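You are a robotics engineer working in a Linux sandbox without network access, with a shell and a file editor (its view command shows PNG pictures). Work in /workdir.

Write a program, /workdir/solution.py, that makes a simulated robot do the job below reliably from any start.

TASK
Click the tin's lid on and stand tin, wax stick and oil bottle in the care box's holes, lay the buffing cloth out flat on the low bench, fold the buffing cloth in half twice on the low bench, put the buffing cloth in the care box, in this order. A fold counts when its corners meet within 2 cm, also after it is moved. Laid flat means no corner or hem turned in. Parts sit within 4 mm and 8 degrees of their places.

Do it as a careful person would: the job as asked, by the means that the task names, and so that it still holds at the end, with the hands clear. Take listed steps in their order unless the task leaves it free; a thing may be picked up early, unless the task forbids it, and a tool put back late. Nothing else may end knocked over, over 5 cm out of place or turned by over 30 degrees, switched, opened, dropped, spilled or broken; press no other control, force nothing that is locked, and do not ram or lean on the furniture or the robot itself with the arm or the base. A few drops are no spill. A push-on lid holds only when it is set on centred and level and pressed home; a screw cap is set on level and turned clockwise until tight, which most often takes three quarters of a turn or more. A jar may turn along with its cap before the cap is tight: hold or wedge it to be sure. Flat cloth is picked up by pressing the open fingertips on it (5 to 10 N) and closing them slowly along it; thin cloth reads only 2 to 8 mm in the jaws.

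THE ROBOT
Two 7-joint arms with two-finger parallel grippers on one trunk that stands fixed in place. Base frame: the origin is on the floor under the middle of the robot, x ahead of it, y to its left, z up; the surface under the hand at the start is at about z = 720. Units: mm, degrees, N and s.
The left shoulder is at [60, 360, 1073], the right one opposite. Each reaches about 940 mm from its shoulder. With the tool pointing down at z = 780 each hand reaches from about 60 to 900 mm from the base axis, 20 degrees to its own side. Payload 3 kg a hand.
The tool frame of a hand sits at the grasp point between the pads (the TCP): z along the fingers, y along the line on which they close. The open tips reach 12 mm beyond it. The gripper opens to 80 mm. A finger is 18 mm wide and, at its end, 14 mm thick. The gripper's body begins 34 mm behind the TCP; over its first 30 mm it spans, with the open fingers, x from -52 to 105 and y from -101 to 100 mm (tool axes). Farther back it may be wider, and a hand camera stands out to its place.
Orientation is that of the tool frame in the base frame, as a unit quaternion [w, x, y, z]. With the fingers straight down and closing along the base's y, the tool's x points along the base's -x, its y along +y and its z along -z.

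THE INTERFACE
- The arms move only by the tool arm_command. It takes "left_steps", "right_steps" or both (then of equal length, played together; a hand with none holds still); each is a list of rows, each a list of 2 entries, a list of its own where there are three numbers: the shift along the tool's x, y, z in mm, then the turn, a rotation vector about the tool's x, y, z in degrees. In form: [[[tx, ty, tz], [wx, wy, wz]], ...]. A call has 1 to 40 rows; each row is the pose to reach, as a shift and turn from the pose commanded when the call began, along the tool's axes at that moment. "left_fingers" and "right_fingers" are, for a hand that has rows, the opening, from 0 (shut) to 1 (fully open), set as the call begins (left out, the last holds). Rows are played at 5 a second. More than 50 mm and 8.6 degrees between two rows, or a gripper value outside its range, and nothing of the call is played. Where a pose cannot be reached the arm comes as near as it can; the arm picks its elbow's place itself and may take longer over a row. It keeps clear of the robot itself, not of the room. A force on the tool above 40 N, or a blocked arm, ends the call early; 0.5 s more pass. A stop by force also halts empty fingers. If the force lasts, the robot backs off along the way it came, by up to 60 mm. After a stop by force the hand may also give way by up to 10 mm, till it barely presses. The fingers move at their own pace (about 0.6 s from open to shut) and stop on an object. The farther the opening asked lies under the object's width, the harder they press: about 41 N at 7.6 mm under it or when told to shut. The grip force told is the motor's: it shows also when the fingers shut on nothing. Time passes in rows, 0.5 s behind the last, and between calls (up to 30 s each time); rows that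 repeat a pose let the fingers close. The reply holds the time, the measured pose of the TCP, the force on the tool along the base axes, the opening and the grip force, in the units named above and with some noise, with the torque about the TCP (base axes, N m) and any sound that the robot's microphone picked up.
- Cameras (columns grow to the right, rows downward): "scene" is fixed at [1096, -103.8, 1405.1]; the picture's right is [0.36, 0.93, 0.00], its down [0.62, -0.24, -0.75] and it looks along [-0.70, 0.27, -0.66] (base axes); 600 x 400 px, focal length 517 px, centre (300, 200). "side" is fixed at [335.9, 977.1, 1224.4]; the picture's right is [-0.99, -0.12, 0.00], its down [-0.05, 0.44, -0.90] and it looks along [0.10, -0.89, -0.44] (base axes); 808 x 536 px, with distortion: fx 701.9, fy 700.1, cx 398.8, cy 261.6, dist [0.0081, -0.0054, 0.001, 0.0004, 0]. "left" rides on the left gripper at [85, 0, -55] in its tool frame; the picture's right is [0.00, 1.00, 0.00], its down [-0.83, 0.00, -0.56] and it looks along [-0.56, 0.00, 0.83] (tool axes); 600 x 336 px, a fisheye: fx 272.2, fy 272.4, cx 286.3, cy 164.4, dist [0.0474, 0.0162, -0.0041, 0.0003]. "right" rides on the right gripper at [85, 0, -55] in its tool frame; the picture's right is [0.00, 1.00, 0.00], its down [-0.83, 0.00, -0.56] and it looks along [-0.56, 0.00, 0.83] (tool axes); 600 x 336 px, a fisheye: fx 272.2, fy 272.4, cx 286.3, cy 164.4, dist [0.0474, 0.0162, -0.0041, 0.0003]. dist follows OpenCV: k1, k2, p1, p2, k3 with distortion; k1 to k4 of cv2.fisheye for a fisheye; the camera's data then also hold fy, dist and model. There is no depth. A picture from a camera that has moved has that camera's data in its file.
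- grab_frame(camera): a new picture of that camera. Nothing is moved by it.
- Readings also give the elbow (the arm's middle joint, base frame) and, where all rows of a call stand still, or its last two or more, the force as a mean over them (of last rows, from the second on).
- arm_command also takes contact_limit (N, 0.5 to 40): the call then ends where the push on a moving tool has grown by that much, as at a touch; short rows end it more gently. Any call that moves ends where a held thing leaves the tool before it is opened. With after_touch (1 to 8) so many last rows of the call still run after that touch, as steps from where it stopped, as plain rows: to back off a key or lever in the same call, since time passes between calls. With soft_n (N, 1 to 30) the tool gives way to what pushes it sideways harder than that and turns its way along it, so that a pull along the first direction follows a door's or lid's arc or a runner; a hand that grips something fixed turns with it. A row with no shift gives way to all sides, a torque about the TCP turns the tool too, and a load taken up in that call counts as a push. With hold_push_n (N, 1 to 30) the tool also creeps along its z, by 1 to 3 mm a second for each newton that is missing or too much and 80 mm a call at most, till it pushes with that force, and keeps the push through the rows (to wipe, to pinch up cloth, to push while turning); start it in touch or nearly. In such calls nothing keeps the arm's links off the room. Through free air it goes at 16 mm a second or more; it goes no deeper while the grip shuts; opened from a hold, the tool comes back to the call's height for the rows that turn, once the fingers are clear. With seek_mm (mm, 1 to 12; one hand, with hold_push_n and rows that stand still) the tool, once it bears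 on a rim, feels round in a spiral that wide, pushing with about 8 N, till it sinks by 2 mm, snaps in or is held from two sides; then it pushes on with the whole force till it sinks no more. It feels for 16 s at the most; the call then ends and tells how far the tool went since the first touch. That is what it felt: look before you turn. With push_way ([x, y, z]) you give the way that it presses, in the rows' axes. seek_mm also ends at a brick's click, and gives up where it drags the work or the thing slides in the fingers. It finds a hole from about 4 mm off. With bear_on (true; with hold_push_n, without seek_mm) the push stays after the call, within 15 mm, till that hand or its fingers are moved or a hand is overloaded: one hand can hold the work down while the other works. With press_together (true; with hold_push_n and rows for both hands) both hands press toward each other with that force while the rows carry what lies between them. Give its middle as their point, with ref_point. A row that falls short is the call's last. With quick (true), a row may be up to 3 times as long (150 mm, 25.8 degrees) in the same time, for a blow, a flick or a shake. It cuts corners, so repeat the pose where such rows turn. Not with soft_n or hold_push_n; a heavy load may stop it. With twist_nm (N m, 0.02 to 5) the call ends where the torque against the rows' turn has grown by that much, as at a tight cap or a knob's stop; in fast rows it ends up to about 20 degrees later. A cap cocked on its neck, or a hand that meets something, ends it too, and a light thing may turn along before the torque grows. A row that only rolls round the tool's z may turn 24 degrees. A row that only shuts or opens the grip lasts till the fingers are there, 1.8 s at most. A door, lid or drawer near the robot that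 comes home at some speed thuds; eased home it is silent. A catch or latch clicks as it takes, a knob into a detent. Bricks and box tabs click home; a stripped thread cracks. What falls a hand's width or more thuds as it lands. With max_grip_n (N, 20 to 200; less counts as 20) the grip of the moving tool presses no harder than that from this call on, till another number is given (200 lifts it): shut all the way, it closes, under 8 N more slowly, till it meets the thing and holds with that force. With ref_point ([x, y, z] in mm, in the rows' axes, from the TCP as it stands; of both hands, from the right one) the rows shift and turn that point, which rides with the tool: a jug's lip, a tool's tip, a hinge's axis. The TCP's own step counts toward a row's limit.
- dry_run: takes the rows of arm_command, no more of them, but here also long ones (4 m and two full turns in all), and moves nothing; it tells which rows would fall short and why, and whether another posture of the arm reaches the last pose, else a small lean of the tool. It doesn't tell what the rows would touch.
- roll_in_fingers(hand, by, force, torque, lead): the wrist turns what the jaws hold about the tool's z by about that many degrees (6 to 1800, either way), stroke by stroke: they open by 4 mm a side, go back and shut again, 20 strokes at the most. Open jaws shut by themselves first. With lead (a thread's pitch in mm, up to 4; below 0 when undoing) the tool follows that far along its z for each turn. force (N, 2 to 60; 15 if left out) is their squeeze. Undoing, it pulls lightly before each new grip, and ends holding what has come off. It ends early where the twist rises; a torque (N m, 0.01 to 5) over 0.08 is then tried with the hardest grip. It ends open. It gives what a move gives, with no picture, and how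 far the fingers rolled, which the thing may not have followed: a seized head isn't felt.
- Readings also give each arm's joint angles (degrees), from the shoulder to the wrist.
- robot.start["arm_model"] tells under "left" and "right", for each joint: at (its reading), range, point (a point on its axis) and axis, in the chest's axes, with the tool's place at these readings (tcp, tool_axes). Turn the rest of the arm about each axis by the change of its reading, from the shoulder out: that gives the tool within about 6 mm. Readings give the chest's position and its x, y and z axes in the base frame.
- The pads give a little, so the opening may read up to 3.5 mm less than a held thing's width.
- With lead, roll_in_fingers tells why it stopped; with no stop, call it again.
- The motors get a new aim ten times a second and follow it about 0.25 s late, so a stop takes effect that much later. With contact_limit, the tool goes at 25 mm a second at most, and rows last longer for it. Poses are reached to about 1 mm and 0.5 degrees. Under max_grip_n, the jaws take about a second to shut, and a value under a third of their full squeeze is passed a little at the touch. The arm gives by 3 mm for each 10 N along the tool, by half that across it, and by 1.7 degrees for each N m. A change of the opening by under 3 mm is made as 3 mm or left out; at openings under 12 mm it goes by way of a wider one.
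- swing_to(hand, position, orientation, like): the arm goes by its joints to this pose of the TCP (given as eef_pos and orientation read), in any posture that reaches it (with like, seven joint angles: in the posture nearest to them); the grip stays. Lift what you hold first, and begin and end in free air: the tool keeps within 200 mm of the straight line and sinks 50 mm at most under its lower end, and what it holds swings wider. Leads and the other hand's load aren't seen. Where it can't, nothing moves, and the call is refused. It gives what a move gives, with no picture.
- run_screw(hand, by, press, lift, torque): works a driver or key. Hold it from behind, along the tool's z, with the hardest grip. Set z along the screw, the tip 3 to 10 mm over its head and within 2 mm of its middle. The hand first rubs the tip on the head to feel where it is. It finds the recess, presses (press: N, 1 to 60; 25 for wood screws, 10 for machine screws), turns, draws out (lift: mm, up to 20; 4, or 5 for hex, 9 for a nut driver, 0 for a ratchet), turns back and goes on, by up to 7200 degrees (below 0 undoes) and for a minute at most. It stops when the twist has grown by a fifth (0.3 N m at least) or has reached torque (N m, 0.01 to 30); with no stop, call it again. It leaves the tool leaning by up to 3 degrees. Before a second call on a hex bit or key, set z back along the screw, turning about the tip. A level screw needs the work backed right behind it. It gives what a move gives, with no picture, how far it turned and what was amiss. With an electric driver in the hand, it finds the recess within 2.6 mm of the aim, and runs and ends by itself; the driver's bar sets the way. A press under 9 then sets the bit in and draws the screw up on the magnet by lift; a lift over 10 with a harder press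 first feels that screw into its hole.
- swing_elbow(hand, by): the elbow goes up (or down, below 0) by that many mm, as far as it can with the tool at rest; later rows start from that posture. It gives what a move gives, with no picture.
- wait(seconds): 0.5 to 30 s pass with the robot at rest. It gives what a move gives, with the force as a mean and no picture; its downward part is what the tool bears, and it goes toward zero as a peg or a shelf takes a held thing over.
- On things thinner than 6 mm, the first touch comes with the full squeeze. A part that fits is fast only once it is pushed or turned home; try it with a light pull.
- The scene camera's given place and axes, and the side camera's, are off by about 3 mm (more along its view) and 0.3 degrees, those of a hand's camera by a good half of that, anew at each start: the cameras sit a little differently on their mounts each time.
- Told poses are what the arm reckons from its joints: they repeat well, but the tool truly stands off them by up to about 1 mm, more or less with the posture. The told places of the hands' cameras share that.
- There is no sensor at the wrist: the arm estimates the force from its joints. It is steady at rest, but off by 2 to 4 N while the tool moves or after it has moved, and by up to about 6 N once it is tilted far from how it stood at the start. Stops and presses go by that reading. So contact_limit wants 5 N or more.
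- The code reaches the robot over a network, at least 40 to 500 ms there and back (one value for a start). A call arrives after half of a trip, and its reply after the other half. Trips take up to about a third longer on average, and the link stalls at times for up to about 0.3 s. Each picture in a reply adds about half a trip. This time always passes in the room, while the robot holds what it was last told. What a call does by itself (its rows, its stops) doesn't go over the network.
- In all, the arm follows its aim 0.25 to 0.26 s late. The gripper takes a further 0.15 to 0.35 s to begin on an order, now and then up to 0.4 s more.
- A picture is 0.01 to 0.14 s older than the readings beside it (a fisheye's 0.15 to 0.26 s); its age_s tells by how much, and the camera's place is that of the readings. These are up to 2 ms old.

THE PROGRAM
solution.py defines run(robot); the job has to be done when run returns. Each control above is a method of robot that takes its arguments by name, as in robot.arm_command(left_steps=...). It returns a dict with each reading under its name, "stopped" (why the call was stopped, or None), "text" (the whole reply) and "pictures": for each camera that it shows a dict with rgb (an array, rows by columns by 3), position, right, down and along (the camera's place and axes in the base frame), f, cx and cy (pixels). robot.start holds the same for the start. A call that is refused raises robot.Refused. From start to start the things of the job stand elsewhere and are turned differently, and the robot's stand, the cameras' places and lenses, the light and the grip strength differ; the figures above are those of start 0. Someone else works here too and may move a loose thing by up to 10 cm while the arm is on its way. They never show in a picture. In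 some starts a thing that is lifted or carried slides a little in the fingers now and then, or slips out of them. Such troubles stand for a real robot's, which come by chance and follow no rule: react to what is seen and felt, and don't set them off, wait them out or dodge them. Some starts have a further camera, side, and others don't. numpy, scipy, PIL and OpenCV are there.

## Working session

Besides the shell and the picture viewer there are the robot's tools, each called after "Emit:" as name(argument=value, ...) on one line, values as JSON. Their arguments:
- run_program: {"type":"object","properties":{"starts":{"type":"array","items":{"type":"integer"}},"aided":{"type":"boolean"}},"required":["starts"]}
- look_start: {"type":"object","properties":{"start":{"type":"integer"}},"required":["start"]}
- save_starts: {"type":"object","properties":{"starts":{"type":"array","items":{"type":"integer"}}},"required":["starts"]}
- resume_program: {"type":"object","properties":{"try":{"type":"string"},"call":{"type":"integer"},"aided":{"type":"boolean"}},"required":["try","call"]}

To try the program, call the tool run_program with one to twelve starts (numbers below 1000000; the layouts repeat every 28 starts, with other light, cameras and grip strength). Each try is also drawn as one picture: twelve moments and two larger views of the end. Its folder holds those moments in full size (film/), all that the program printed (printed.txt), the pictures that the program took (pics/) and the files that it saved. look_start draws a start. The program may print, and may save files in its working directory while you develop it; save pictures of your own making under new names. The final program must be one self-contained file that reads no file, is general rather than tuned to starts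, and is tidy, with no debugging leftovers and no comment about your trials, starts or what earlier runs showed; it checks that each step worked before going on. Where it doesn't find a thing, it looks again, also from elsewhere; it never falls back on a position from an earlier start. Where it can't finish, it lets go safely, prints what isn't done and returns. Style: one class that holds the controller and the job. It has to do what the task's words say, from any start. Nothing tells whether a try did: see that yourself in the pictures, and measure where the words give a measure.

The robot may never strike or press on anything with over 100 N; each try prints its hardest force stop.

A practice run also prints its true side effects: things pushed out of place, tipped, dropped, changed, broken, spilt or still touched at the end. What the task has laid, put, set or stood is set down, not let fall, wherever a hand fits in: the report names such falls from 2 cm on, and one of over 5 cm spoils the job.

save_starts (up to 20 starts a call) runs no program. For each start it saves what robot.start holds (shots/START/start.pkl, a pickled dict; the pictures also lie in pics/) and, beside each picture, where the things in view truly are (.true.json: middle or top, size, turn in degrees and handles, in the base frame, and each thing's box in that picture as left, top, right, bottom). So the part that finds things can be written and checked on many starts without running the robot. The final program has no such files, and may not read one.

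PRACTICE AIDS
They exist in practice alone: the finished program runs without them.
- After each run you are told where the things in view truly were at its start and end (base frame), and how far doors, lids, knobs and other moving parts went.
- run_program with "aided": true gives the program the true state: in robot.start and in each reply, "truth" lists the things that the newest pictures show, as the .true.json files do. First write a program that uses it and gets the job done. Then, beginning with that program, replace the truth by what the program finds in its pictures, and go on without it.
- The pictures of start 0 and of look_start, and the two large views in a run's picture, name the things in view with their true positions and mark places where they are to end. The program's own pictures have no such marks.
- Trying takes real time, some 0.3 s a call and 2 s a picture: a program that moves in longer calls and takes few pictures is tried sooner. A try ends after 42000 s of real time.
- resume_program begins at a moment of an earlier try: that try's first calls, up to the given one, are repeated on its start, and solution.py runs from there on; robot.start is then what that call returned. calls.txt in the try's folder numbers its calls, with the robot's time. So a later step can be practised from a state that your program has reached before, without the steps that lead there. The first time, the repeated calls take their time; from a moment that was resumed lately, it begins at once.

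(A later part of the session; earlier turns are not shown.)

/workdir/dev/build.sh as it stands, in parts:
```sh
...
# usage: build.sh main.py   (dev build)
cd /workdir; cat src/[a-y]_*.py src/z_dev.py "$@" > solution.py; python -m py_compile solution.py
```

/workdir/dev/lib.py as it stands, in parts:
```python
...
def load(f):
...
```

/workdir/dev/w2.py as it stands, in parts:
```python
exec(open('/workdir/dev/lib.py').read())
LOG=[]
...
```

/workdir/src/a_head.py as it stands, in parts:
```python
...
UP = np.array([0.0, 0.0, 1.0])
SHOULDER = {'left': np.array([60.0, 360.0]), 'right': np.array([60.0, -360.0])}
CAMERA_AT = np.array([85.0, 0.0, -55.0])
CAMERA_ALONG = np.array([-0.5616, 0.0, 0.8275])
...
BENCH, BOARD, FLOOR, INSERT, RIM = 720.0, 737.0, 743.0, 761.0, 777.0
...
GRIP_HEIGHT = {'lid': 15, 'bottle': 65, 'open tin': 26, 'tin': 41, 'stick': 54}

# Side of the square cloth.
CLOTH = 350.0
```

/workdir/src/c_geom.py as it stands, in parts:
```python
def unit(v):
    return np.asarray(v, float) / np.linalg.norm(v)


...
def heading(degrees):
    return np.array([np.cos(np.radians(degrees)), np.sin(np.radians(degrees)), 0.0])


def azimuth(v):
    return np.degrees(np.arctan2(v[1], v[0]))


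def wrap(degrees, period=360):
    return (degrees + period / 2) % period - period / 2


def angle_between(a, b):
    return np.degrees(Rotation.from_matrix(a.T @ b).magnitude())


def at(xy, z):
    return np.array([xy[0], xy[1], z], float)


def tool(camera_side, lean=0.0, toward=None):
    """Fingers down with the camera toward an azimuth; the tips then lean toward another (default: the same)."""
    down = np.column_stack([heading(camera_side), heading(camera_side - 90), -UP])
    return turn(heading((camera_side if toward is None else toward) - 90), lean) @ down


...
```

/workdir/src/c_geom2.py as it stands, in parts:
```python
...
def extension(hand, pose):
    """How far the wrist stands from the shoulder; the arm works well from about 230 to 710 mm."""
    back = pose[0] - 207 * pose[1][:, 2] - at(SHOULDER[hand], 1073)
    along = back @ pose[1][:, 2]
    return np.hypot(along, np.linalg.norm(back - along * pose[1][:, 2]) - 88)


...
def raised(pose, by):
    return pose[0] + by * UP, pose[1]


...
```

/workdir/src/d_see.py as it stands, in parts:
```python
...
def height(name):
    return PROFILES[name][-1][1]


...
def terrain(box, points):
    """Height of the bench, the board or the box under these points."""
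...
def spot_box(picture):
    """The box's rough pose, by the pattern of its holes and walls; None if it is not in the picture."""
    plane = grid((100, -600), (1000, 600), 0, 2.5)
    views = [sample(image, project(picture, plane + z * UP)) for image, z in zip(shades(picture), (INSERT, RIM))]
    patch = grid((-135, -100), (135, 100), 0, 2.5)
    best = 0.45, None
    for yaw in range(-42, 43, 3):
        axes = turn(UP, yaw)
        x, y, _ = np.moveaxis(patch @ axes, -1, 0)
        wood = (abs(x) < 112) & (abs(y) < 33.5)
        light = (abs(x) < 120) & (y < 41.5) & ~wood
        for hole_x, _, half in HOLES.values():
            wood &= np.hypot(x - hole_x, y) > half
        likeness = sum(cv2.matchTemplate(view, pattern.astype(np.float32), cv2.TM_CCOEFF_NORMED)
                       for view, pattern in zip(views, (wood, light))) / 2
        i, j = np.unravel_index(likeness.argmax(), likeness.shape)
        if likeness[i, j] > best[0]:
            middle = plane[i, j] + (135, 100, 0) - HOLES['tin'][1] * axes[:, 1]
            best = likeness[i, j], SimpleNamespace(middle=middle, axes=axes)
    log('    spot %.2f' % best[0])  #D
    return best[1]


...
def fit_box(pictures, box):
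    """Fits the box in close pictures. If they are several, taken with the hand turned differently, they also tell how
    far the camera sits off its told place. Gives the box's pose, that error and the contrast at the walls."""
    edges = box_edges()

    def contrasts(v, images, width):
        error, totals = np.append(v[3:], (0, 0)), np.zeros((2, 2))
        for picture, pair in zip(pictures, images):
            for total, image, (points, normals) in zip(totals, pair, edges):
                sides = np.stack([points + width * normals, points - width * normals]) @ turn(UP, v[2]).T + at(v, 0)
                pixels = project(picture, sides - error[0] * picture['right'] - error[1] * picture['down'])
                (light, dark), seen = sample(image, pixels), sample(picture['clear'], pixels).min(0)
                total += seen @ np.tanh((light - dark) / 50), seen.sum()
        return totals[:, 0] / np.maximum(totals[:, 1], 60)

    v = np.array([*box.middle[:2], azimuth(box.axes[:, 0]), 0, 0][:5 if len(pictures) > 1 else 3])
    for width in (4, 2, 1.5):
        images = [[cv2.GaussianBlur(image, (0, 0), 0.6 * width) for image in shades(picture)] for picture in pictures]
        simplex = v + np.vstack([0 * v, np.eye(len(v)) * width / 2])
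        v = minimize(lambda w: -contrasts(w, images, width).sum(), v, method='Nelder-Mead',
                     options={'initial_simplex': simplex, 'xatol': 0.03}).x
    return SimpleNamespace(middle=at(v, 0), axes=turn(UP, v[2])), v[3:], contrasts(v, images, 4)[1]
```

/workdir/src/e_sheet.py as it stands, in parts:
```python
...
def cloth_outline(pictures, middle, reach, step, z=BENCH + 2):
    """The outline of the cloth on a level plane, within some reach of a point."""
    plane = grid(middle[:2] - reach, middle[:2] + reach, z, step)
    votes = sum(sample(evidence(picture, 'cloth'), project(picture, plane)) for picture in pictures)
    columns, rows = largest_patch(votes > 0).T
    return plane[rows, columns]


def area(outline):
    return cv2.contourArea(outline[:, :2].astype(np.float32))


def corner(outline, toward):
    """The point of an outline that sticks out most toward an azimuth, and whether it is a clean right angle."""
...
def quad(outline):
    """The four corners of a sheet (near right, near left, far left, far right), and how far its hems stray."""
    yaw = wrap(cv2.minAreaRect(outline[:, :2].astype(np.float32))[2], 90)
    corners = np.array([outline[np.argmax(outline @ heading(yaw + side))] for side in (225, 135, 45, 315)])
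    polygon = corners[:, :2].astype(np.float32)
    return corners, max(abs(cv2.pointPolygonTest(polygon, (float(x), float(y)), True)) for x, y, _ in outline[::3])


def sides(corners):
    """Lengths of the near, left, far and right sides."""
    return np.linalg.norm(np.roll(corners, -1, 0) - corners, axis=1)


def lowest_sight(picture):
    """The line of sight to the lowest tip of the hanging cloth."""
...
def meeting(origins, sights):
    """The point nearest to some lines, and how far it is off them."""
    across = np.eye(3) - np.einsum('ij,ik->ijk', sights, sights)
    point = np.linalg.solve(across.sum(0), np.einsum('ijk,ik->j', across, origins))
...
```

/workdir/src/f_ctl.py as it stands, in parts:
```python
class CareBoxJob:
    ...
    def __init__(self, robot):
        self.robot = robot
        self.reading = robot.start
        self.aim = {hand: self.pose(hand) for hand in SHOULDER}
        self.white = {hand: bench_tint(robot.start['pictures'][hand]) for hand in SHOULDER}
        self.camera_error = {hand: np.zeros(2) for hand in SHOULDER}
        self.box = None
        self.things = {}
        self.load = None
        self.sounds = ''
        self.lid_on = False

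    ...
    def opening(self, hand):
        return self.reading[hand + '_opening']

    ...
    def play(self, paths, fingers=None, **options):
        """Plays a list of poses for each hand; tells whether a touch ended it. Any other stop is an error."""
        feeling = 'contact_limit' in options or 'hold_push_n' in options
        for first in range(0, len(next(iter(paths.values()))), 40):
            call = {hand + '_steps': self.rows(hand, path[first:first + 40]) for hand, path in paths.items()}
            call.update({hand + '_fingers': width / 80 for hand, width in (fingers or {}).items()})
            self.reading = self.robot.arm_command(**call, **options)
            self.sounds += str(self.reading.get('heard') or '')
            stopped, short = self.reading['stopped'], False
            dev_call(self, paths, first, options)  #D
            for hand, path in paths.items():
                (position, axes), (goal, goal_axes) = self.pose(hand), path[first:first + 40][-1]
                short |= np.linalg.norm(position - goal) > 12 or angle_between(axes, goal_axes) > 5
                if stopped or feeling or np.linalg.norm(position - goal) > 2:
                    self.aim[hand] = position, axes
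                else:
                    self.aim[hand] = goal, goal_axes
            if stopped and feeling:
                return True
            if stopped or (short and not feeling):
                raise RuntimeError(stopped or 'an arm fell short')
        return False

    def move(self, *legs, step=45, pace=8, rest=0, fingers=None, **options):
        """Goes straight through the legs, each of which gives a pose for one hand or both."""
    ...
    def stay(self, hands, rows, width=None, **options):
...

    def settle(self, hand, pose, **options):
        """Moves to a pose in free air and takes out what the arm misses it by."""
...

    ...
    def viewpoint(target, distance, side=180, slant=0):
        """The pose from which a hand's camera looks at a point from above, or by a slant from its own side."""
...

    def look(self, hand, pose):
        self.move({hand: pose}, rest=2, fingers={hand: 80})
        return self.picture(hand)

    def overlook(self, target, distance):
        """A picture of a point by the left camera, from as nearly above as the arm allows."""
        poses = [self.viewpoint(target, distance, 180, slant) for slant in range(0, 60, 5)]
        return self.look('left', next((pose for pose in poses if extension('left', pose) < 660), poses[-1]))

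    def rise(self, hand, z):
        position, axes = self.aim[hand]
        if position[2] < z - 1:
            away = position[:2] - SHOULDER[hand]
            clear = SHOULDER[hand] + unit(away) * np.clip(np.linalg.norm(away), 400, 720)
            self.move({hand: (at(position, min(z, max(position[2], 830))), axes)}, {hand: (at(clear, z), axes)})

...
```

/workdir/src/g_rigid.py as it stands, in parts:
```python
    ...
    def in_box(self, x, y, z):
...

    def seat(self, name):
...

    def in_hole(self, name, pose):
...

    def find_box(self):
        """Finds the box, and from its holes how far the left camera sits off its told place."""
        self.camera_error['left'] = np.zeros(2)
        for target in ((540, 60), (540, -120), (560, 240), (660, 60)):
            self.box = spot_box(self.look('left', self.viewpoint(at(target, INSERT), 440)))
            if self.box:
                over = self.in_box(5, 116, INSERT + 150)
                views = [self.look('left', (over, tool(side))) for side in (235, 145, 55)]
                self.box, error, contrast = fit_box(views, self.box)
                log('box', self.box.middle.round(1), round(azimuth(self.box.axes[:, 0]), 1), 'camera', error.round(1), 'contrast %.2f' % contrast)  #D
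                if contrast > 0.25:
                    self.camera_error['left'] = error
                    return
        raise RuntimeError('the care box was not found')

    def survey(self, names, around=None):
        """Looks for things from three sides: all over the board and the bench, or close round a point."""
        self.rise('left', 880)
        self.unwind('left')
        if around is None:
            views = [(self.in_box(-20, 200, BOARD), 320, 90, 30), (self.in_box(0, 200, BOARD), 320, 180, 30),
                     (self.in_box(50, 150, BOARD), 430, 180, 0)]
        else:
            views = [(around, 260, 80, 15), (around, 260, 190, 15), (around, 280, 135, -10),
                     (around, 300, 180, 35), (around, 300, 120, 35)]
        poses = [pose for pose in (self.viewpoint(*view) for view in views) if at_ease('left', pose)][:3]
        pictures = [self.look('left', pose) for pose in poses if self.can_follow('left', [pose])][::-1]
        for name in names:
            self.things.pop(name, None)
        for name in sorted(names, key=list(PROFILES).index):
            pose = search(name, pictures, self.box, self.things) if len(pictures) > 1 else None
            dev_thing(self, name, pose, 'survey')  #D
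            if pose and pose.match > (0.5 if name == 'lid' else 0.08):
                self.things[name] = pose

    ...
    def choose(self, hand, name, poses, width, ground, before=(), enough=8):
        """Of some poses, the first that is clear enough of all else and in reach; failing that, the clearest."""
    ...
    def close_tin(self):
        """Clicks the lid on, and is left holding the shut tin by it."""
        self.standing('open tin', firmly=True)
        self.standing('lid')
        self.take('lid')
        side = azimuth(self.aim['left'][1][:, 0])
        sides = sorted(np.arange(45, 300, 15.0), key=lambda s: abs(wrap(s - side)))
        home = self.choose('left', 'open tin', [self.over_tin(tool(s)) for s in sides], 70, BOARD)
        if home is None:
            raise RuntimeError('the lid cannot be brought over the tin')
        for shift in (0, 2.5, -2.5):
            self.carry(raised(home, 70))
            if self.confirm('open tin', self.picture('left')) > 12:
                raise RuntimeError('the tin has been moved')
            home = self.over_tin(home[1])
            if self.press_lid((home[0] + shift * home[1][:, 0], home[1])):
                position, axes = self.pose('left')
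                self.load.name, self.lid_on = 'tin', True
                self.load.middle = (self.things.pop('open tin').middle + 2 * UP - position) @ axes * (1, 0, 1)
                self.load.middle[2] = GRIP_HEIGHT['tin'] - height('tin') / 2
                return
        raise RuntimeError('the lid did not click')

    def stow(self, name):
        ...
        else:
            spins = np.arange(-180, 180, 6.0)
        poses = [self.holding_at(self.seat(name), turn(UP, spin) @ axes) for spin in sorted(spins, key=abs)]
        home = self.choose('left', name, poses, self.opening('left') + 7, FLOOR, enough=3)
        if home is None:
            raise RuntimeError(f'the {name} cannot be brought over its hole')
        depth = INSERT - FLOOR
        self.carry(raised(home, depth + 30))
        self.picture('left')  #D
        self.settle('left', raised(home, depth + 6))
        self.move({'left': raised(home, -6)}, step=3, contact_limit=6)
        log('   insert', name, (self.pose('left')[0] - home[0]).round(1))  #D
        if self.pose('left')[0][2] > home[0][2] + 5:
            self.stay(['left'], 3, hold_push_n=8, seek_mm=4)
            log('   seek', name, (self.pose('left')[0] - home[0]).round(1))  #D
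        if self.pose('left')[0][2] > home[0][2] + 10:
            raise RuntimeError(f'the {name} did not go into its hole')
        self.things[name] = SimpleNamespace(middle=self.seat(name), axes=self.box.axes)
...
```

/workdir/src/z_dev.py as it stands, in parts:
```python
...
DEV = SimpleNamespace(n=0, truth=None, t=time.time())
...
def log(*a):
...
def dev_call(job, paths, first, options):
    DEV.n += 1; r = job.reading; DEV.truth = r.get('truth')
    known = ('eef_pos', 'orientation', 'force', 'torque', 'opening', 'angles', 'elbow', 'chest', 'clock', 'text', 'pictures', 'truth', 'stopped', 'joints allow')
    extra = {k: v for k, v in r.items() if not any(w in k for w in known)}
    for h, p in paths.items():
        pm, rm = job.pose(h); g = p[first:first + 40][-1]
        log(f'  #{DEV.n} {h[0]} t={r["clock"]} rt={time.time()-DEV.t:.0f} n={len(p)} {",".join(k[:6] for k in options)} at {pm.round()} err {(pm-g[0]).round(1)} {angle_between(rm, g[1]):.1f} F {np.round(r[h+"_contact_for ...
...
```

```bash
cd /workdir; cp -r src dev/src_009; python - <<'EOF'
import re
def sub(f,a,b,n=1):
    s=open(f).read(); assert s.count(a)>=1,(f,a); open(f,'w').write(s.replace(a,b) if n==0 else s.replace(a,b,n))
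sub('src/d_see.py',"-contrasts(w, images, width).sum()","-contrasts(w, images, width) @ (1, 0.3)")
sub('src/d_see.py',"best = 0.45, None","best = 0.4, None")
sub('src/a_head.py',"""# Side of the square cloth.
CLOTH = 350.0
""","""# Side of the square cloth, and how far inside a hem the middle of a pinching finger goes.
CLOTH, INSET = 350.0, 14.0
""")
# controller
sub('src/f_ctl.py',"""        self.box = None
""","""        self.box = None
        self.bench = None
""")
sub('src/f_ctl.py',"""            stopped, short = self.reading['stopped'], False
""","""            stopped, short = self.reading['stopped'], any('out of reach' in key for key in self.reading)
""")
sub('src/f_ctl.py',"""                short |= np.linalg.norm(position - goal) > 12 or angle_between(axes, goal_axes) > 5
""","")
sub('src/f_ctl.py',"""            if stopped and feeling:
                return True
            if stopped or (short and not feeling):
""","""            if stopped and 'left the tool' in stopped:
                self.load = None
            elif stopped and feeling:
                return True
            if stopped or short:
""")
s=open('src/f_ctl.py').read()
i=s.index('    def overlook(self'); j=s.index('    def rise(self')
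s=s[:i]+'''    def overlook(self, target, distance, side=90):
        """A picture of a point by the left camera, from as nearly above as the arm allows."""
        poses = [self.viewpoint(target, distance, side, slant) for slant in range(0, 60, 5)]
        return self.look('left', next((pose for pose in poses if extension('left', pose) < 680), poses[-1]))

'''+s[j:]
s+='''
    def raise_elbows(self):
        """Lifts an elbow that has wandered sideways, with the tool at rest."""
        for hand in SHOULDER:
            if abs(self.reading[hand + '_joint angles'][2]) > 20:
                self.reading = self.robot.swing_elbow(hand=hand, by=200)
                dev_call(self, {hand: [self.aim[hand]]}, 0, {'elbow': 1})  #D
                self.aim[hand] = self.pose(hand)
'''
open('src/f_ctl.py','w').write(s)
sub('src/z_dev.py',"'joints allow')","'joints allow', 'stops so far')")
EOF
cat > src/h_cloth.py <<'EOF'

    # ---------------------------------------------------------------- handling the cloth

    def free_edge(self):
        """The y from which on the cloth lies well clear of the board."""
        return max(self.in_box(x, 270, 0)[1] for x in (-135, 135)) + 22

    def see_cloth(self):
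        """The outline of the cloth on the bench, from high above."""
        self.raise_elbows()
        pictures = []
        for spots in (((20, 440), (110, 360)), ((0, 50), (230, 200), (150, 650))):
            pictures += [self.overlook(self.bench + (x, y, 0), 470) for x, y in spots]
            try:
                return cloth_outline(pictures, self.bench + (130, 350, 0), 600, 2)
            except RuntimeError:
                continue
        raise RuntimeError('the cloth was not found')

    def holds_cloth(self, hand):
        return 1 < self.opening(hand) < 25

    @staticmethod
    def reaching(hand, point, side, least=0):
        """A hand at a point with its camera to one side, leaning no more than its reach asks.
        Low down it leans only so that both fingertips stay level."""
        toward = azimuth(point[:2] - SHOULDER[hand]) + (180 if extension(hand, (point, tool(side))) < 400 else 0)
        level = side + 180 if least else toward + wrap(side - toward, 180)
        toward = level + wrap(toward - level) * np.clip((point[2] - 765) / 60, 0, 1)
        for lean in range(least, 25 if point[2] < 765 else 80, 2):
            pose = point, tool(side, lean, toward)
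            if (228 if point[2] < RIM else 255) < extension(hand, pose) < 703:
                break
        return pose

    def line(self, right, span, along=90):
        """Both hands with the cloth between them, the left one so far from the right toward an azimuth."""
        return {'right': self.reaching('right', right, along + 180, 18 if span < 200 else 0),
                'left': self.reaching('left', right + span * heading(along), along)}

    def lifted(self, hands, by):
        return {hand: raised(self.aim[hand], by) for hand in hands}

    def pinch(self, poses, width):
        """Presses the open fingertips on the cloth and shuts them; gives the hands that then hold nothing."""
        self.move({hand: raised(pose, 42) for hand, pose in poses.items()},
                  {hand: raised(pose, 6) for hand, pose in poses.items()}, step=30, fingers=dict.fromkeys(poses, width))
        self.stay(poses, 7, hold_push_n=DEV.press)
        self.stay(poses, 2, 0, hold_push_n=DEV.press)
        self.move(self.lifted(poses, 18), step=9, fingers=dict.fromkeys(poses, 0))
        return [hand for hand in poses if not self.holds_cloth(hand)]

    def let_go(self, hands, width, press=False):
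        """Opens the fingers and lifts them off. If they press meanwhile, they smooth out the pleat that they held."""
        if press:
            self.stay(hands, 5, hold_push_n=6)
        try:
            self.stay(hands, 2, width)
        except RuntimeError:
            self.move(self.lifted(hands, 8))
            self.stay(hands, 2, width)
        self.move(self.lifted(hands, 70), step=20)

    def take_hems(self, hems, layers=1):
        """Pinches hems, closing along them. A hand's hem is given by the way into the cloth across it, the way along it,
        and its ends: with one end it is pinched next to that, with two in its middle."""
        hems, grips = dict(hems), {}

        def pose(hand, inset, z):
            inward, onward, ends = hems[hand]
            point = np.mean(ends, 0) + (DEV.w / 2 + 8) * onward * (len(ends) == 1) + inset * inward
            return self.reaching(hand, at(point, z), azimuth(-inward), 18 if layers > 1 and hand == 'right' else 0)
        for deeper in (0, 4, 8):
            insets = {hand: INSET + deeper + (8 if layers > 1 and hand == 'left' else 0) for hand in hems}
            self.move({hand: raised(pose(hand, insets[hand], BENCH), 108) for hand in hems}, rest=2,
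                      fingers=dict.fromkeys(hems, 60))
            self.raise_elbows()
            for hand, (inward, onward, ends) in hems.items():
                picture = self.picture(hand)
                for k, end in enumerate(ends):
                    ends[k] = corner(cloth_outline([picture], end, 75, 1), azimuth((2 * k - 1) * onward - inward)).point
                    if np.linalg.norm(ends[k] - end) > 45:
                        raise RuntimeError('the cloth is no longer in its place')
                grips[hand] = pose(hand, insets[hand], BENCH + 12 + 2 * layers)
            missed = self.pinch({hand: grips[hand] for hand in hems}, DEV.w)
            for hand in hems:  #D
                self.picture(hand)  #D
            hems = {hand: hems[hand] for hand in missed}
            if not hems:
                return {hand: grip[0] for hand, grip in grips.items()}
            self.let_go(hems, DEV.w)
        raise RuntimeError('the cloth cannot be pinched')

    def take_sides(self, corners, layers=1):
        """Both hands pinch the cloth's sides: next to the near corners, or in the middle if all four are given.
        Tells how far apart they hold it."""
        across = unit(corners[1] - corners[0] + (corners[2] - corners[3] if len(corners) > 2 else 0))
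        onward = np.cross(across, UP)
        grips = self.take_hems({'right': (across, onward, list(corners[::3])),
                                'left': (-across, onward, list(corners[1:3]))}, layers)
        return np.linalg.norm(grips['left'] - grips['right'])

    def lay(self, end, way, hang, span, along=90, travel=None, first=()):
        """Lets the hanging cloth down so that it trails flat behind the hands, which go toward an azimuth till the right
        one is at the given end. They keep it taut: nearly level at first, and steeply at last."""
        legs = []
        for t in np.linspace(1, 0, 7):
            point = end + t * (hang + 15) * UP - t * t * (travel or hang + 45) * heading(way)
            inward = heading(way) * np.sign((SHOULDER['right'] - point[:2]) @ heading(way)[:2])
            reach = np.interp(point[2], (760, 850, 950), (835, 885, 912))
            back = next((d for d in range(0, 400, 3)
                         if np.linalg.norm((point + d * inward)[:2] - SHOULDER['right']) < reach), 0)
            legs.append(self.line(point + back * inward, span, along))
        self.move(*first, legs[0], step=35, rest=1)
        self.raise_elbows()
        self.move(*legs[1:], step=25)

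    def withdraw_right(self):
        position, axes = self.aim['right']
        away = at((430, min(self.bench[1] - 20, position[1])), 1020)
        self.move({'right': self.reaching('right', at(position, max(position[2], 900)), azimuth(axes[:, 0]))},
                  {'right': (away, tool(260))})

    def drop_cloth(self):
        """Lowers what the hands hold of the cloth on to the free part of the bench, and lets go."""
        self.stay(SHOULDER, 2)
        holding = [hand for hand in SHOULDER if self.holds_cloth(hand)]
        self.move({hand: self.reaching(hand, at(position, max(position[2], 1000)), azimuth(axes[:, 0]))
                   for hand, (position, axes) in self.aim.items()},
                  fingers={hand: 80 for hand in SHOULDER if hand not in holding})
        self.raise_elbows()
        span = min(np.linalg.norm(self.aim['left'][0] - self.aim['right'][0]), 300) if len(holding) == 2 else 300
        if 'right' in holding:
            hands = self.line(at((420, self.free_edge() + 30), 1000), span)
            self.move(hands, {hand: self.line(at((520, self.free_edge() + 30), 770), span)[hand] for hand in holding})
        elif holding:
            self.withdraw_right()
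            self.move(*({'left': (self.bench + point, tool(90))} for point in ((-40, 450, 380), (100, 520, 50))))
        self.let_go(list(SHOULDER), 80)
        self.withdraw_right()

    # ---------------------------------------------------------------- laying the cloth flat

    def hang_heap(self, outline):
        """The left hand takes the heap by an end and holds it up."""
        poses = []
        for end in sorted(outline[::6], key=lambda point: -np.linalg.norm(point - outline.mean(0))):
            inward = unit(outline[np.linalg.norm(outline - end, axis=1) < 50].mean(0) - end)
            point = at(end + 20 * inward, terrain(self.box, end + 20 * inward) + 14)
            x, y, _ = point - self.bench
            if x > -160 and y < 690 and 330 < np.linalg.norm(point[:2] - SHOULDER['left']) < 770:
                poses.append((point, tool(120 + wrap(azimuth(inward) - 120, 180))))
        pose = next(filter(None, (self.choose('left', None, poses[k:k + 4], 50, poses[k][0][2] - 14)
                                  for k in range(0, len(poses), 4))), None)
        if pose is None:
            raise RuntimeError('the left hand cannot get at the cloth')
        self.move({'left': (at(pose[0], 900), pose[1])})
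        if self.pinch({'left': pose}, 50):
            raise RuntimeError('the heap was missed')
        top = at((480, min(self.bench[1] + 470, 360)), 1400)
        self.move({'left': raised(self.aim['left'], 150)},
                  {'left': (top, tool(90)), 'right': self.facing(at(top, 1080), 80, 370)}, rest=2, fingers={'right': 80})

    @staticmethod
    def facing(point, way, distance):
        """The pose from which the right camera looks level at a point."""
        axes = tool(way + 180, 56, way)
        return point - axes @ (distance * CAMERA_ALONG + CAMERA_AT), axes

    def catch_lowest_corner(self):
        """The right hand takes the lowest tip of the hanging cloth, which is a corner; tells how low it hung."""
        top, picture = self.aim['left'][0], self.picture('right')
        sight = lowest_sight(picture)
        tip = picture['position'] + sight * np.linalg.norm((top - picture['position'])[:2]) / np.linalg.norm(sight[:2])
        lift = np.clip(985 - tip[2], -120, 60)
        self.move({'left': raised(self.aim['left'], lift), 'right': self.facing(tip + lift * UP, 95, 270)}, rest=2)
        tip = tip + lift * UP
        for _ in range(3):
            pictures = [self.look('right', self.facing(tip, way, 270)) for way in (95, 45, 70)]
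            origins, sights = np.array([p['position'] for p in pictures]), np.array([lowest_sight(p) for p in pictures])
            tip, miss = meeting(origins, sights)
            tip[2] = (origins + sights * np.einsum('ij,ij->i', tip - origins, sights)[:, None])[:, 2].min()
            log('    tip', tip.round(), 'miss %.1f' % miss)  #D
            if np.linalg.norm((tip - top)[:2]) > 160 or tip[2] < 900:
                break
            grip, axes = tip + 13 * UP + 3 * heading(80), tool(260, 90, 80)
            self.move({'right': (grip - 110 * heading(80), axes)}, {'right': (grip, axes)}, step=30)
            self.stay(['right'], 3, 0)
            if self.holds_cloth('right'):
                return np.linalg.norm(self.aim['left'][0] - grip)
            self.move({'right': (grip - 130 * heading(80), axes)}, fingers={'right': 80})
        raise RuntimeError('the lowest corner of the cloth was not caught')

    def near_end(self, hang):
        """Where the right hand ends when it lays cloth toward the robot: as far out as its reach allows."""
        y = self.free_edge() + INSET
        farthest = SHOULDER['right'][0] + np.sqrt(max(912 ** 2 - (y - SHOULDER['right'][1]) ** 2, 0))
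        return np.array([np.clip(farthest - hang - 45, self.bench[0] - 145, 410), y, BENCH + 17])

    def take_next_corner(self, length):
        """Lays the cloth down between both hands, so that a second corner points outward, and takes that."""
        span = length - 15
        along = 90 - np.degrees(np.arccos(min(375 / span, 1)))
        self.lay(raised((self.near_end(330), None), 25)[0], 180, 300, span, along, travel=370)
        self.let_go(['left'], 80)
        held = at(self.aim['right'][0], BENCH + 2)
        middle = held + 200 * heading(along) + 200 * heading(along - 90)
        outline = cloth_outline([self.look('left', self.viewpoint(middle, 420, 90, 20))], middle, 300, 2)
        apex = corner(outline, along - 90).point
        log('    apex', apex.round(), 'from held %.0f' % np.linalg.norm(held - apex), 'length %.0f' % length)  #D
        if not 250 < np.linalg.norm(held - apex) < 390:
            raise RuntimeError('no neighbouring corner came out')
        hem = unit(held - apex)
        self.take_hems({'left': (hem, np.cross(hem, UP), [apex])})

    def lay_outward(self):
        """Stretches the held hem and lets the cloth down away from the robot, so that its free corners lie near."""
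        start = self.near_end(400) + (0, 0, 345)
        self.move(self.lifted(SHOULDER, 90), self.line(start + (60, 0, 0), 285), step=35, rest=1)
        self.move({'left': (self.aim['left'][0] + (0, 55, 0), self.aim['left'][1])}, step=5, contact_limit=5)
        span = self.aim['left'][0][1] - self.aim['right'][0][1] - 10
        log('    span %.0f' % span)  #D
        self.lay(start + (360, 0, -325), 0, 315, span, travel=380)
        self.let_go(list(SHOULDER), 60)

    def lay_inward(self):
        """Lets the cloth down toward the robot, so that it lies flat."""
        hang = CLOTH - DEV.w - 8
        self.lay(self.near_end(hang), 180, hang, CLOTH - 2 * INSET + 2, first=[self.lifted(SHOULDER, 90)])
        self.let_go(list(SHOULDER), DEV.w, press=True)

    def flatten(self):
        """Lays the cloth flat, and gives its corners."""
        for _ in range(DEV.rounds):
            outline = self.see_cloth()
            corners, stray = quad(outline)
            log('  sheet area %.2f' % (area(outline) / CLOTH ** 2), sides(corners).round(), 'stray %.0f' % stray)  #D
            if abs(sides(corners) - CLOTH).max() < 22 and stray < 16:
                return corners
            right, left = corner(outline, 225), corner(outline, 135)
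            try:
                if area(outline) > 0.4 * CLOTH ** 2 and 270 < np.linalg.norm(left.point - right.point) < 375:
                    self.take_sides([right.point, left.point])
                    self.lay_inward() if right.clean and left.clean else self.lay_outward()
                else:
                    self.hang_heap(outline)
                    self.take_next_corner(self.catch_lowest_corner())
                    self.lay_outward()
                self.withdraw_right()
            except RuntimeError as error:
                log('ERROR', error)  #D
                self.drop_cloth()
        raise RuntimeError('the cloth does not come to lie flat')

    # ---------------------------------------------------------------- folding the cloth and putting it in

    def lay_doubled(self, end, way, span, along, first):
        """Lays down cloth that hangs by its middle, and tips the crease over as the fingers open."""
        self.lay(end, way, (CLOTH - DEV.w) / 2, span, along, first=first)
        if DEV.wipe:
            self.move({hand: (position + 28 * heading(way), axes) for hand, (position, axes) in self.aim.items()},
                      step=7, fingers=dict.fromkeys(SHOULDER, 30))
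        self.let_go(list(SHOULDER), 30)
        self.withdraw_right()

    def fold_once(self, corners):
        """Lifts the flat cloth by its middle line, and lays it down doubled, lengthwise away from the robot."""
        span = CLOTH - 2 * INSET + 2
        self.take_sides(corners)
        middle = (self.aim['left'][0] + self.aim['right'][0]) / 2
        along = azimuth(self.aim['left'][0] - self.aim['right'][0])
        first = [self.line(at(middle - span / 2 * heading(a), z), span, a)
                 for a, z in ((along, 830), (along, 935), (60, 935), (30, 935))]
        end = np.array([max(self.bench[0] - 165, 335), self.free_edge() + 18, BENCH + 21])
        self.lay_doubled(end, 270, span, 0, first)

    def fold_again(self, corners):
        """Lifts the halved cloth by its middle, and lays it down with the new crease toward the robot."""
        span = self.take_sides(corners, 2)
        along = azimuth(self.aim['left'][0] - self.aim['right'][0])
        first = [self.line(at(self.aim['right'][0], z), span, along) for z in (830, 935)]
        self.lay_doubled(np.array([390, self.free_edge() + INSET + 5, BENCH + 25]), 180, span, 90, first)

    def put_in_box(self, corners):
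        """Takes the folded cloth next to its crease, and lets it down flat into the box."""
        span = self.take_sides(corners[:2], 4)
        hang, along = CLOTH / 2 - DEV.w - 8, azimuth(self.box.axes[:, 1])
        end = self.in_box(-57, -41 - span / 2, FLOOR + 24)
        first = [self.line(at(self.aim['right'][0] + (x, 0, 0), z), span) for x, z in ((50, 830), (80, 1005))]
        first.append(self.line(at(end + 150 * self.box.axes[:, 0], 1005), span, along))
        self.lay(end, along + 90, hang, span, along, travel=150, first=first)
        self.let_go(list(SHOULDER), DEV.w, press=True)
        self.withdraw_right()
EOF
python - <<'EOF'
def sub(f,a,b,n=1):
    s=open(f).read(); assert s.count(a)>=1,(f,a); open(f,'w').write(s.replace(a,b,n))
import os; os.chdir('/workdir')
s=open('src/g_rigid.py').read()
i=s.index('    def find_box(self):'); j=s.index('    def survey(self')
s=s[:i]+'''    def find_box(self):
        """Finds the box, and how far the left camera sits off its told place; tells whether the box has been moved."""
        old = self.box
        stowed = [name for name, pose in self.things.items() if self.in_hole(name, pose)]
        for target in (old.middle + (30, 80, 0) if old else (540, 60), (540, -120), (560, 240), (660, 60), (440, 0)):
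            box = spot_box(self.overlook(at(target, INSERT), 440, 180))
            if not box:
                continue
            if self.bench is None:
                self.bench = at(box.middle, BENCH)
            over = box.middle + box.axes @ (5, 116, INSERT + 150 + (60 if self.load else 0))
            box, error, contrast = fit_box([self.look('left', (over, tool(side))) for side in (235, 145, 55)], box)
            log('box', box.middle.round(1), round(azimuth(box.axes[:, 0]), 1), 'camera', error.round(1), 'contrast %.2f' % contrast)  #D
            if contrast > 0.4:
                self.box = box
                self.camera_error['left'] += error
                self.things.update({name: SimpleNamespace(middle=self.seat(name), axes=box.axes) for name in stowed})
                return old is None or np.linalg.norm(box.middle - old.middle) > 5
        raise RuntimeError('the care box was not found')

    def confirm_box(self, picture):
        box, _, contrast = fit_box([picture], self.box)
        shift = box.middle + 116 * box.axes[:, 1] - self.in_box(0, 116, 0)
        log('    box check', shift.round(1), 'contrast %.2f' % contrast)  #D
        if contrast < 0.3 or np.linalg.norm(shift) > 5:
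            raise RuntimeError('the box has been moved')

'''+s[j:]
open('src/g_rigid.py','w').write(s)
sub('src/g_rigid.py',"""        self.picture('left')  #D
        self.settle('left', raised(home, depth + 6))""","""        self.confirm_box(self.picture('left'))
        self.settle('left', raised(home, depth + 6))""")
sub('src/g_rigid.py',"""                self.load.middle[2] = GRIP_HEIGHT['tin'] - height('tin') / 2
                return
""","""                self.load.middle[2] = GRIP_HEIGHT['tin'] - height('tin') / 2
                return self.move({'left': raised(self.aim['left'], 30)})
""")
sub('src/f_ctl.py',"""        self.move({hand: pose}, rest=2, fingers={hand: 80})
        return self.picture(hand)""","""        self.move({hand: pose}, rest=2, fingers=None if self.load else {hand: 80})
        return self.picture(hand)""")
EOF
sed -n '/def survey/,/def find(/p' src/g_rigid.py | head -8; grep -n "stick" runs/009_start59/log.txt | cut -c1-170 | grep -v picture | head -20; grep -n -B12 "no hand can" runs/009_start59/log.txt | cut -c1-250 | head -40
```

```text
    def survey(self, names, around=None):
        """Looks for things from three sides: all over the board and the bench, or close round a point."""
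        self.rise('left', 880)
        self.unwind('left')
        if around is None:
            views = [(self.in_box(-20, 200, BOARD), 320, 90, 30), (self.in_box(0, 200, BOARD), 320, 180, 30),
                     (self.in_box(50, 150, BOARD), 430, 180, 0)]
        else:
24:    survey stick [319.1 234.7 730.4] tilt 85 az -173 match 0.37 err [-2.9  0.7  0.4] true tilt 90
77:    survey stick [320.2 234.5 730.1] tilt 90 az -174 match 0.45 err [-1.8  0.5  0.1] true tilt 90
82:    survey stick [320.4 234.4 729.5] tilt 90 az -174 match 0.45 err [-1.6  0.4 -0.5] true tilt 90
87:ERROR no hand can get at the stick
96:    survey stick [318.7 234.3 730. ] tilt 84 az -173 match 0.37 err [-3.3  0.3  0. ] true tilt 90
101:    survey stick [320.4 234.6 729.9] tilt 91 az -174 match 0.44 err [-1.6  0.6 -0.1] true tilt 90
106:    survey stick [320.3 234.8 730.1] tilt 90 az -174 match 0.45 err [-1.7  0.8  0.1] true tilt 90
111:ERROR no hand can get at the stick
120:    survey stick [318.9 234.3 730. ] tilt 85 az -172 match 0.37 err [-3.1  0.3  0. ] true tilt 90
125:    survey stick [320.5 234.5 729.9] tilt 91 az -174 match 0.45 err [-1.5  0.5 -0.1] true tilt 90
130:    survey stick [320.2 234.4 730.2] tilt 90 az -174 match 0.45 err [-1.8  0.4  0.2] true tilt 90
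135:ERROR no hand can get at the stick
144:    survey stick [318.5 234.6 729.9] tilt 83 az -173 match 0.37 err [-3.5  0.6 -0.1] true tilt 90
149:    survey stick [320.2 234.6 729.9] tilt 90 az -174 match 0.45 err [-1.8  0.6 -0.1] true tilt 90
154:    survey stick [320.2 234.4 730.4] tilt 90 az -174 match 0.45 err [-1.8  0.4  0.4] true tilt 90
173:RuntimeError: no hand can get at the stick
75-  #67 l t=110.6 rt=254 n=14  at [369. 185. 908.] err [-0.3  0.4 -0.2] 0.3 F [ 2. -2. -1.] op 79.9 J [16, 10, 18, 133, -10, 81, -5]  
76-  #68 picture left survey t[435, 87, 760]/0 l[435, 87, 775]/0 s[322, 234, 730]/90 b[600, 188, 783]/0
77-    survey stick [320.2 234.5 730.1] tilt 90 az -174 match 0.45 err [-1.8  0.5  0.1] true tilt 90
78-  #70 l t=115.1 rt=263 n=14  at [314. 234. 900.] err [-0.4  0.7 -1.1] 0.5 F [-0.  0. -1.] op 79.9 J [11, -19, 11, 165, 17, 51, 18]  
79-  #71 picture left survey t[435, 87, 760]/0 l[435, 87, 775]/0 s[322, 234, 730]/90 b[600, 188, 783]/0
80-  #73 l t=119.3 rt=272 n=14  at [370. 185. 907.] err [-0.5  0.5 -0.6] 0.3 F [ 4.  0. -2.] op 79.9 J [16, 10, 18, 133, -10, 81, -5]  
81-  #74 picture left survey t[435, 87, 760]/0 l[435, 87, 775]/0 s[322, 234, 730]/90 b[600, 188, 783]/0
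82-    survey stick [320.4 234.4 729.5] tilt 90 az -174 match 0.45 err [-1.6  0.4 -0.5] true tilt 90
83-  #75 l t=121.4 rt=277 n=3  at [408. 163. 950.] err [-0.6  0.3 -0.3] 0.2 F [ 1. -0. -2.] op 79.9 J [16, 12, 18, 123, -10, 90, -6]  
84-  #76 l t=123.3 rt=281 n=1 swing at [ 500.  360. 1100.] err [0.  0.3 0.3] 0.2 F [ 1. -2.  0.] op 79.9 J [-1, -20, 1, 135, 0, 64, 0]  
85-   chose 0 gap 3.0 side 186
86-  #78 dry right [307. 233. 734.] side 366 FAIL ['row 5, 6 (row 5: joint 7 at its end (1 is at the shoulder); short by 32.0 mm and 79.0 degrees; another posture of the arm reaches the last
87:ERROR no hand can get at the stick
--
99-  #94 l t=144.7 rt=332 n=14  at [368. 184. 907.] err [-0.8 -0.6 -0.2] 0.4 F [ 1. -0. -2.] op 79.9 J [16, 10, 18, 133, -10, 81, -5]  
100-  #95 picture left survey t[435, 87, 760]/0 l[435, 87, 775]/0 s[322, 234, 730]/90 b[600, 188, 783]/0
101-    survey stick [320.4 234.6 729.9] tilt 91 az -174 match 0.44 err [-1.6  0.6 -0.1] true tilt 90
102-  #97 l t=149.3 rt=343 n=14  at [315. 234. 901.] err [-0.  -0.1 -0.5] 0.2 F [-1.  0. -1.] op 79.9 J [11, -18, 11, 165, 17, 51, 18]  
103-  #98 picture left survey t[435, 87, 760]/0 l[435, 87, 775]/0 s[322, 234, 730]/90 b[600, 188, 783]/0
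104-  #100 l t=153.5 rt=353 n=14  at [370. 184. 907.] err [-0.3 -0.5 -0.1] 0.2 F [ 1.  0. -0.] op 79.9 J [16, 10, 18, 133, -10, 81, -4]  
105-  #101 picture left survey t[435, 87, 760]/0 l[435, 87, 775]/0 s[322, 234, 730]/90 b[600, 188, 783]/0
106-    survey stick [320.3 234.8 730.1] tilt 90 az -174 match 0.45 err [-1.7  0.8  0.1] true tilt 90
107-  #102 l t=155.6 rt=360 n=3  at [408. 163. 951.] err [-0.7 -0.5  0.7] 0.3 F [ 1. -0. -2.] op 79.9 J [16, 12, 18, 123, -10, 90, -6]  
108-  #103 l t=157.4 rt=365 n=1 swing at [ 500.  360. 1101.] err [0.2 0.5 0.7] 0.4 F [-0. -1.  0.] op 79.9 J [-1, -20, 1, 135, 0, 65, -1]  
109-   chose 0 gap 3.0 side 186
110-  #105 dry right [307. 234. 734.] side 366 FAIL ["row 5, 6 (row 5: the arm would meet the robot's body; short by 33.0 mm and 80.0 degrees; another posture of the arm reaches the last pose)
111:ERROR no hand can get at the stick
--
123-  #121 l t=179.0 rt=420 n=14  at [369. 184. 908.] err [-0.3 -0.5  0.6] 0.2 F [ 3.  0. -1.] op 79.9 J [16, 10, 18, 133, -10, 82, -5]  
124-  #122 picture left survey t[435, 87, 760]/0 l[435, 87, 775]/0 s[322, 234, 730]/90 b[600, 188, 783]/0
125-    survey stick [320.5 234.5 729.9] tilt 91 az -174 match 0.45 err [-1.5  0.5 -0.1] true tilt 90
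126-  #124 l t=183.6 rt=429 n=14  at [315. 233. 902.] err [-0.4 -0.3  0.5] 0.3 F [ 1.  0. -1.] op 79.9 J [12, -19, 11, 165, 17, 51, 19]  
127-  #125 picture left survey t[435, 87, 760]/0 l[435, 87, 775]/0 s[322, 234, 730]/90 b[600, 188, 783]/0
128-  #127 l t=187.8 rt=440 n=14  at [370. 184. 908.] err [-0.2 -0.5  0.3] 0.2 F [ 1. -1. -2.] op 79.9 J [16, 10, 18, 133, -10, 81, -4]  
129-  #128 picture left survey t[435, 87, 760]/0 l[435, 87, 775]/0 s[322, 234, 730]/90 b[600, 188, 783]/0
130-    survey stick [320.2 234.4 730.2] tilt 90 az -174 match 0.45 err [-1.8  0.4  0.2] true tilt 90
131-  #129 l t=190.0 rt=445 n=3  at [408. 163. 950.] err [-0.3 -0.3  0.5] 0.3 F [ 1.  0. -2.] op 79.9 J [16, 12, 18, 123, -10, 90, -6]  
132-  #130 l t=191.8 rt=448 n=1 swing at [ 500.  360. 1100.] err [-0.4  0.5  0.4] 0.4 F [-1. -1.  0.] op 79.9 J [-1, -20, 1, 136, 0, 64, 0]  
133-   chose 0 gap 3.0 side 186
134-  #132 dry right [307. 233. 734.] side 366 FAIL ['row 5, 6 (row 5: joint 7 at its end (1 is at the shoulder); short by 34.0 mm and 80.0 degrees; another posture of the arm reaches the last
```

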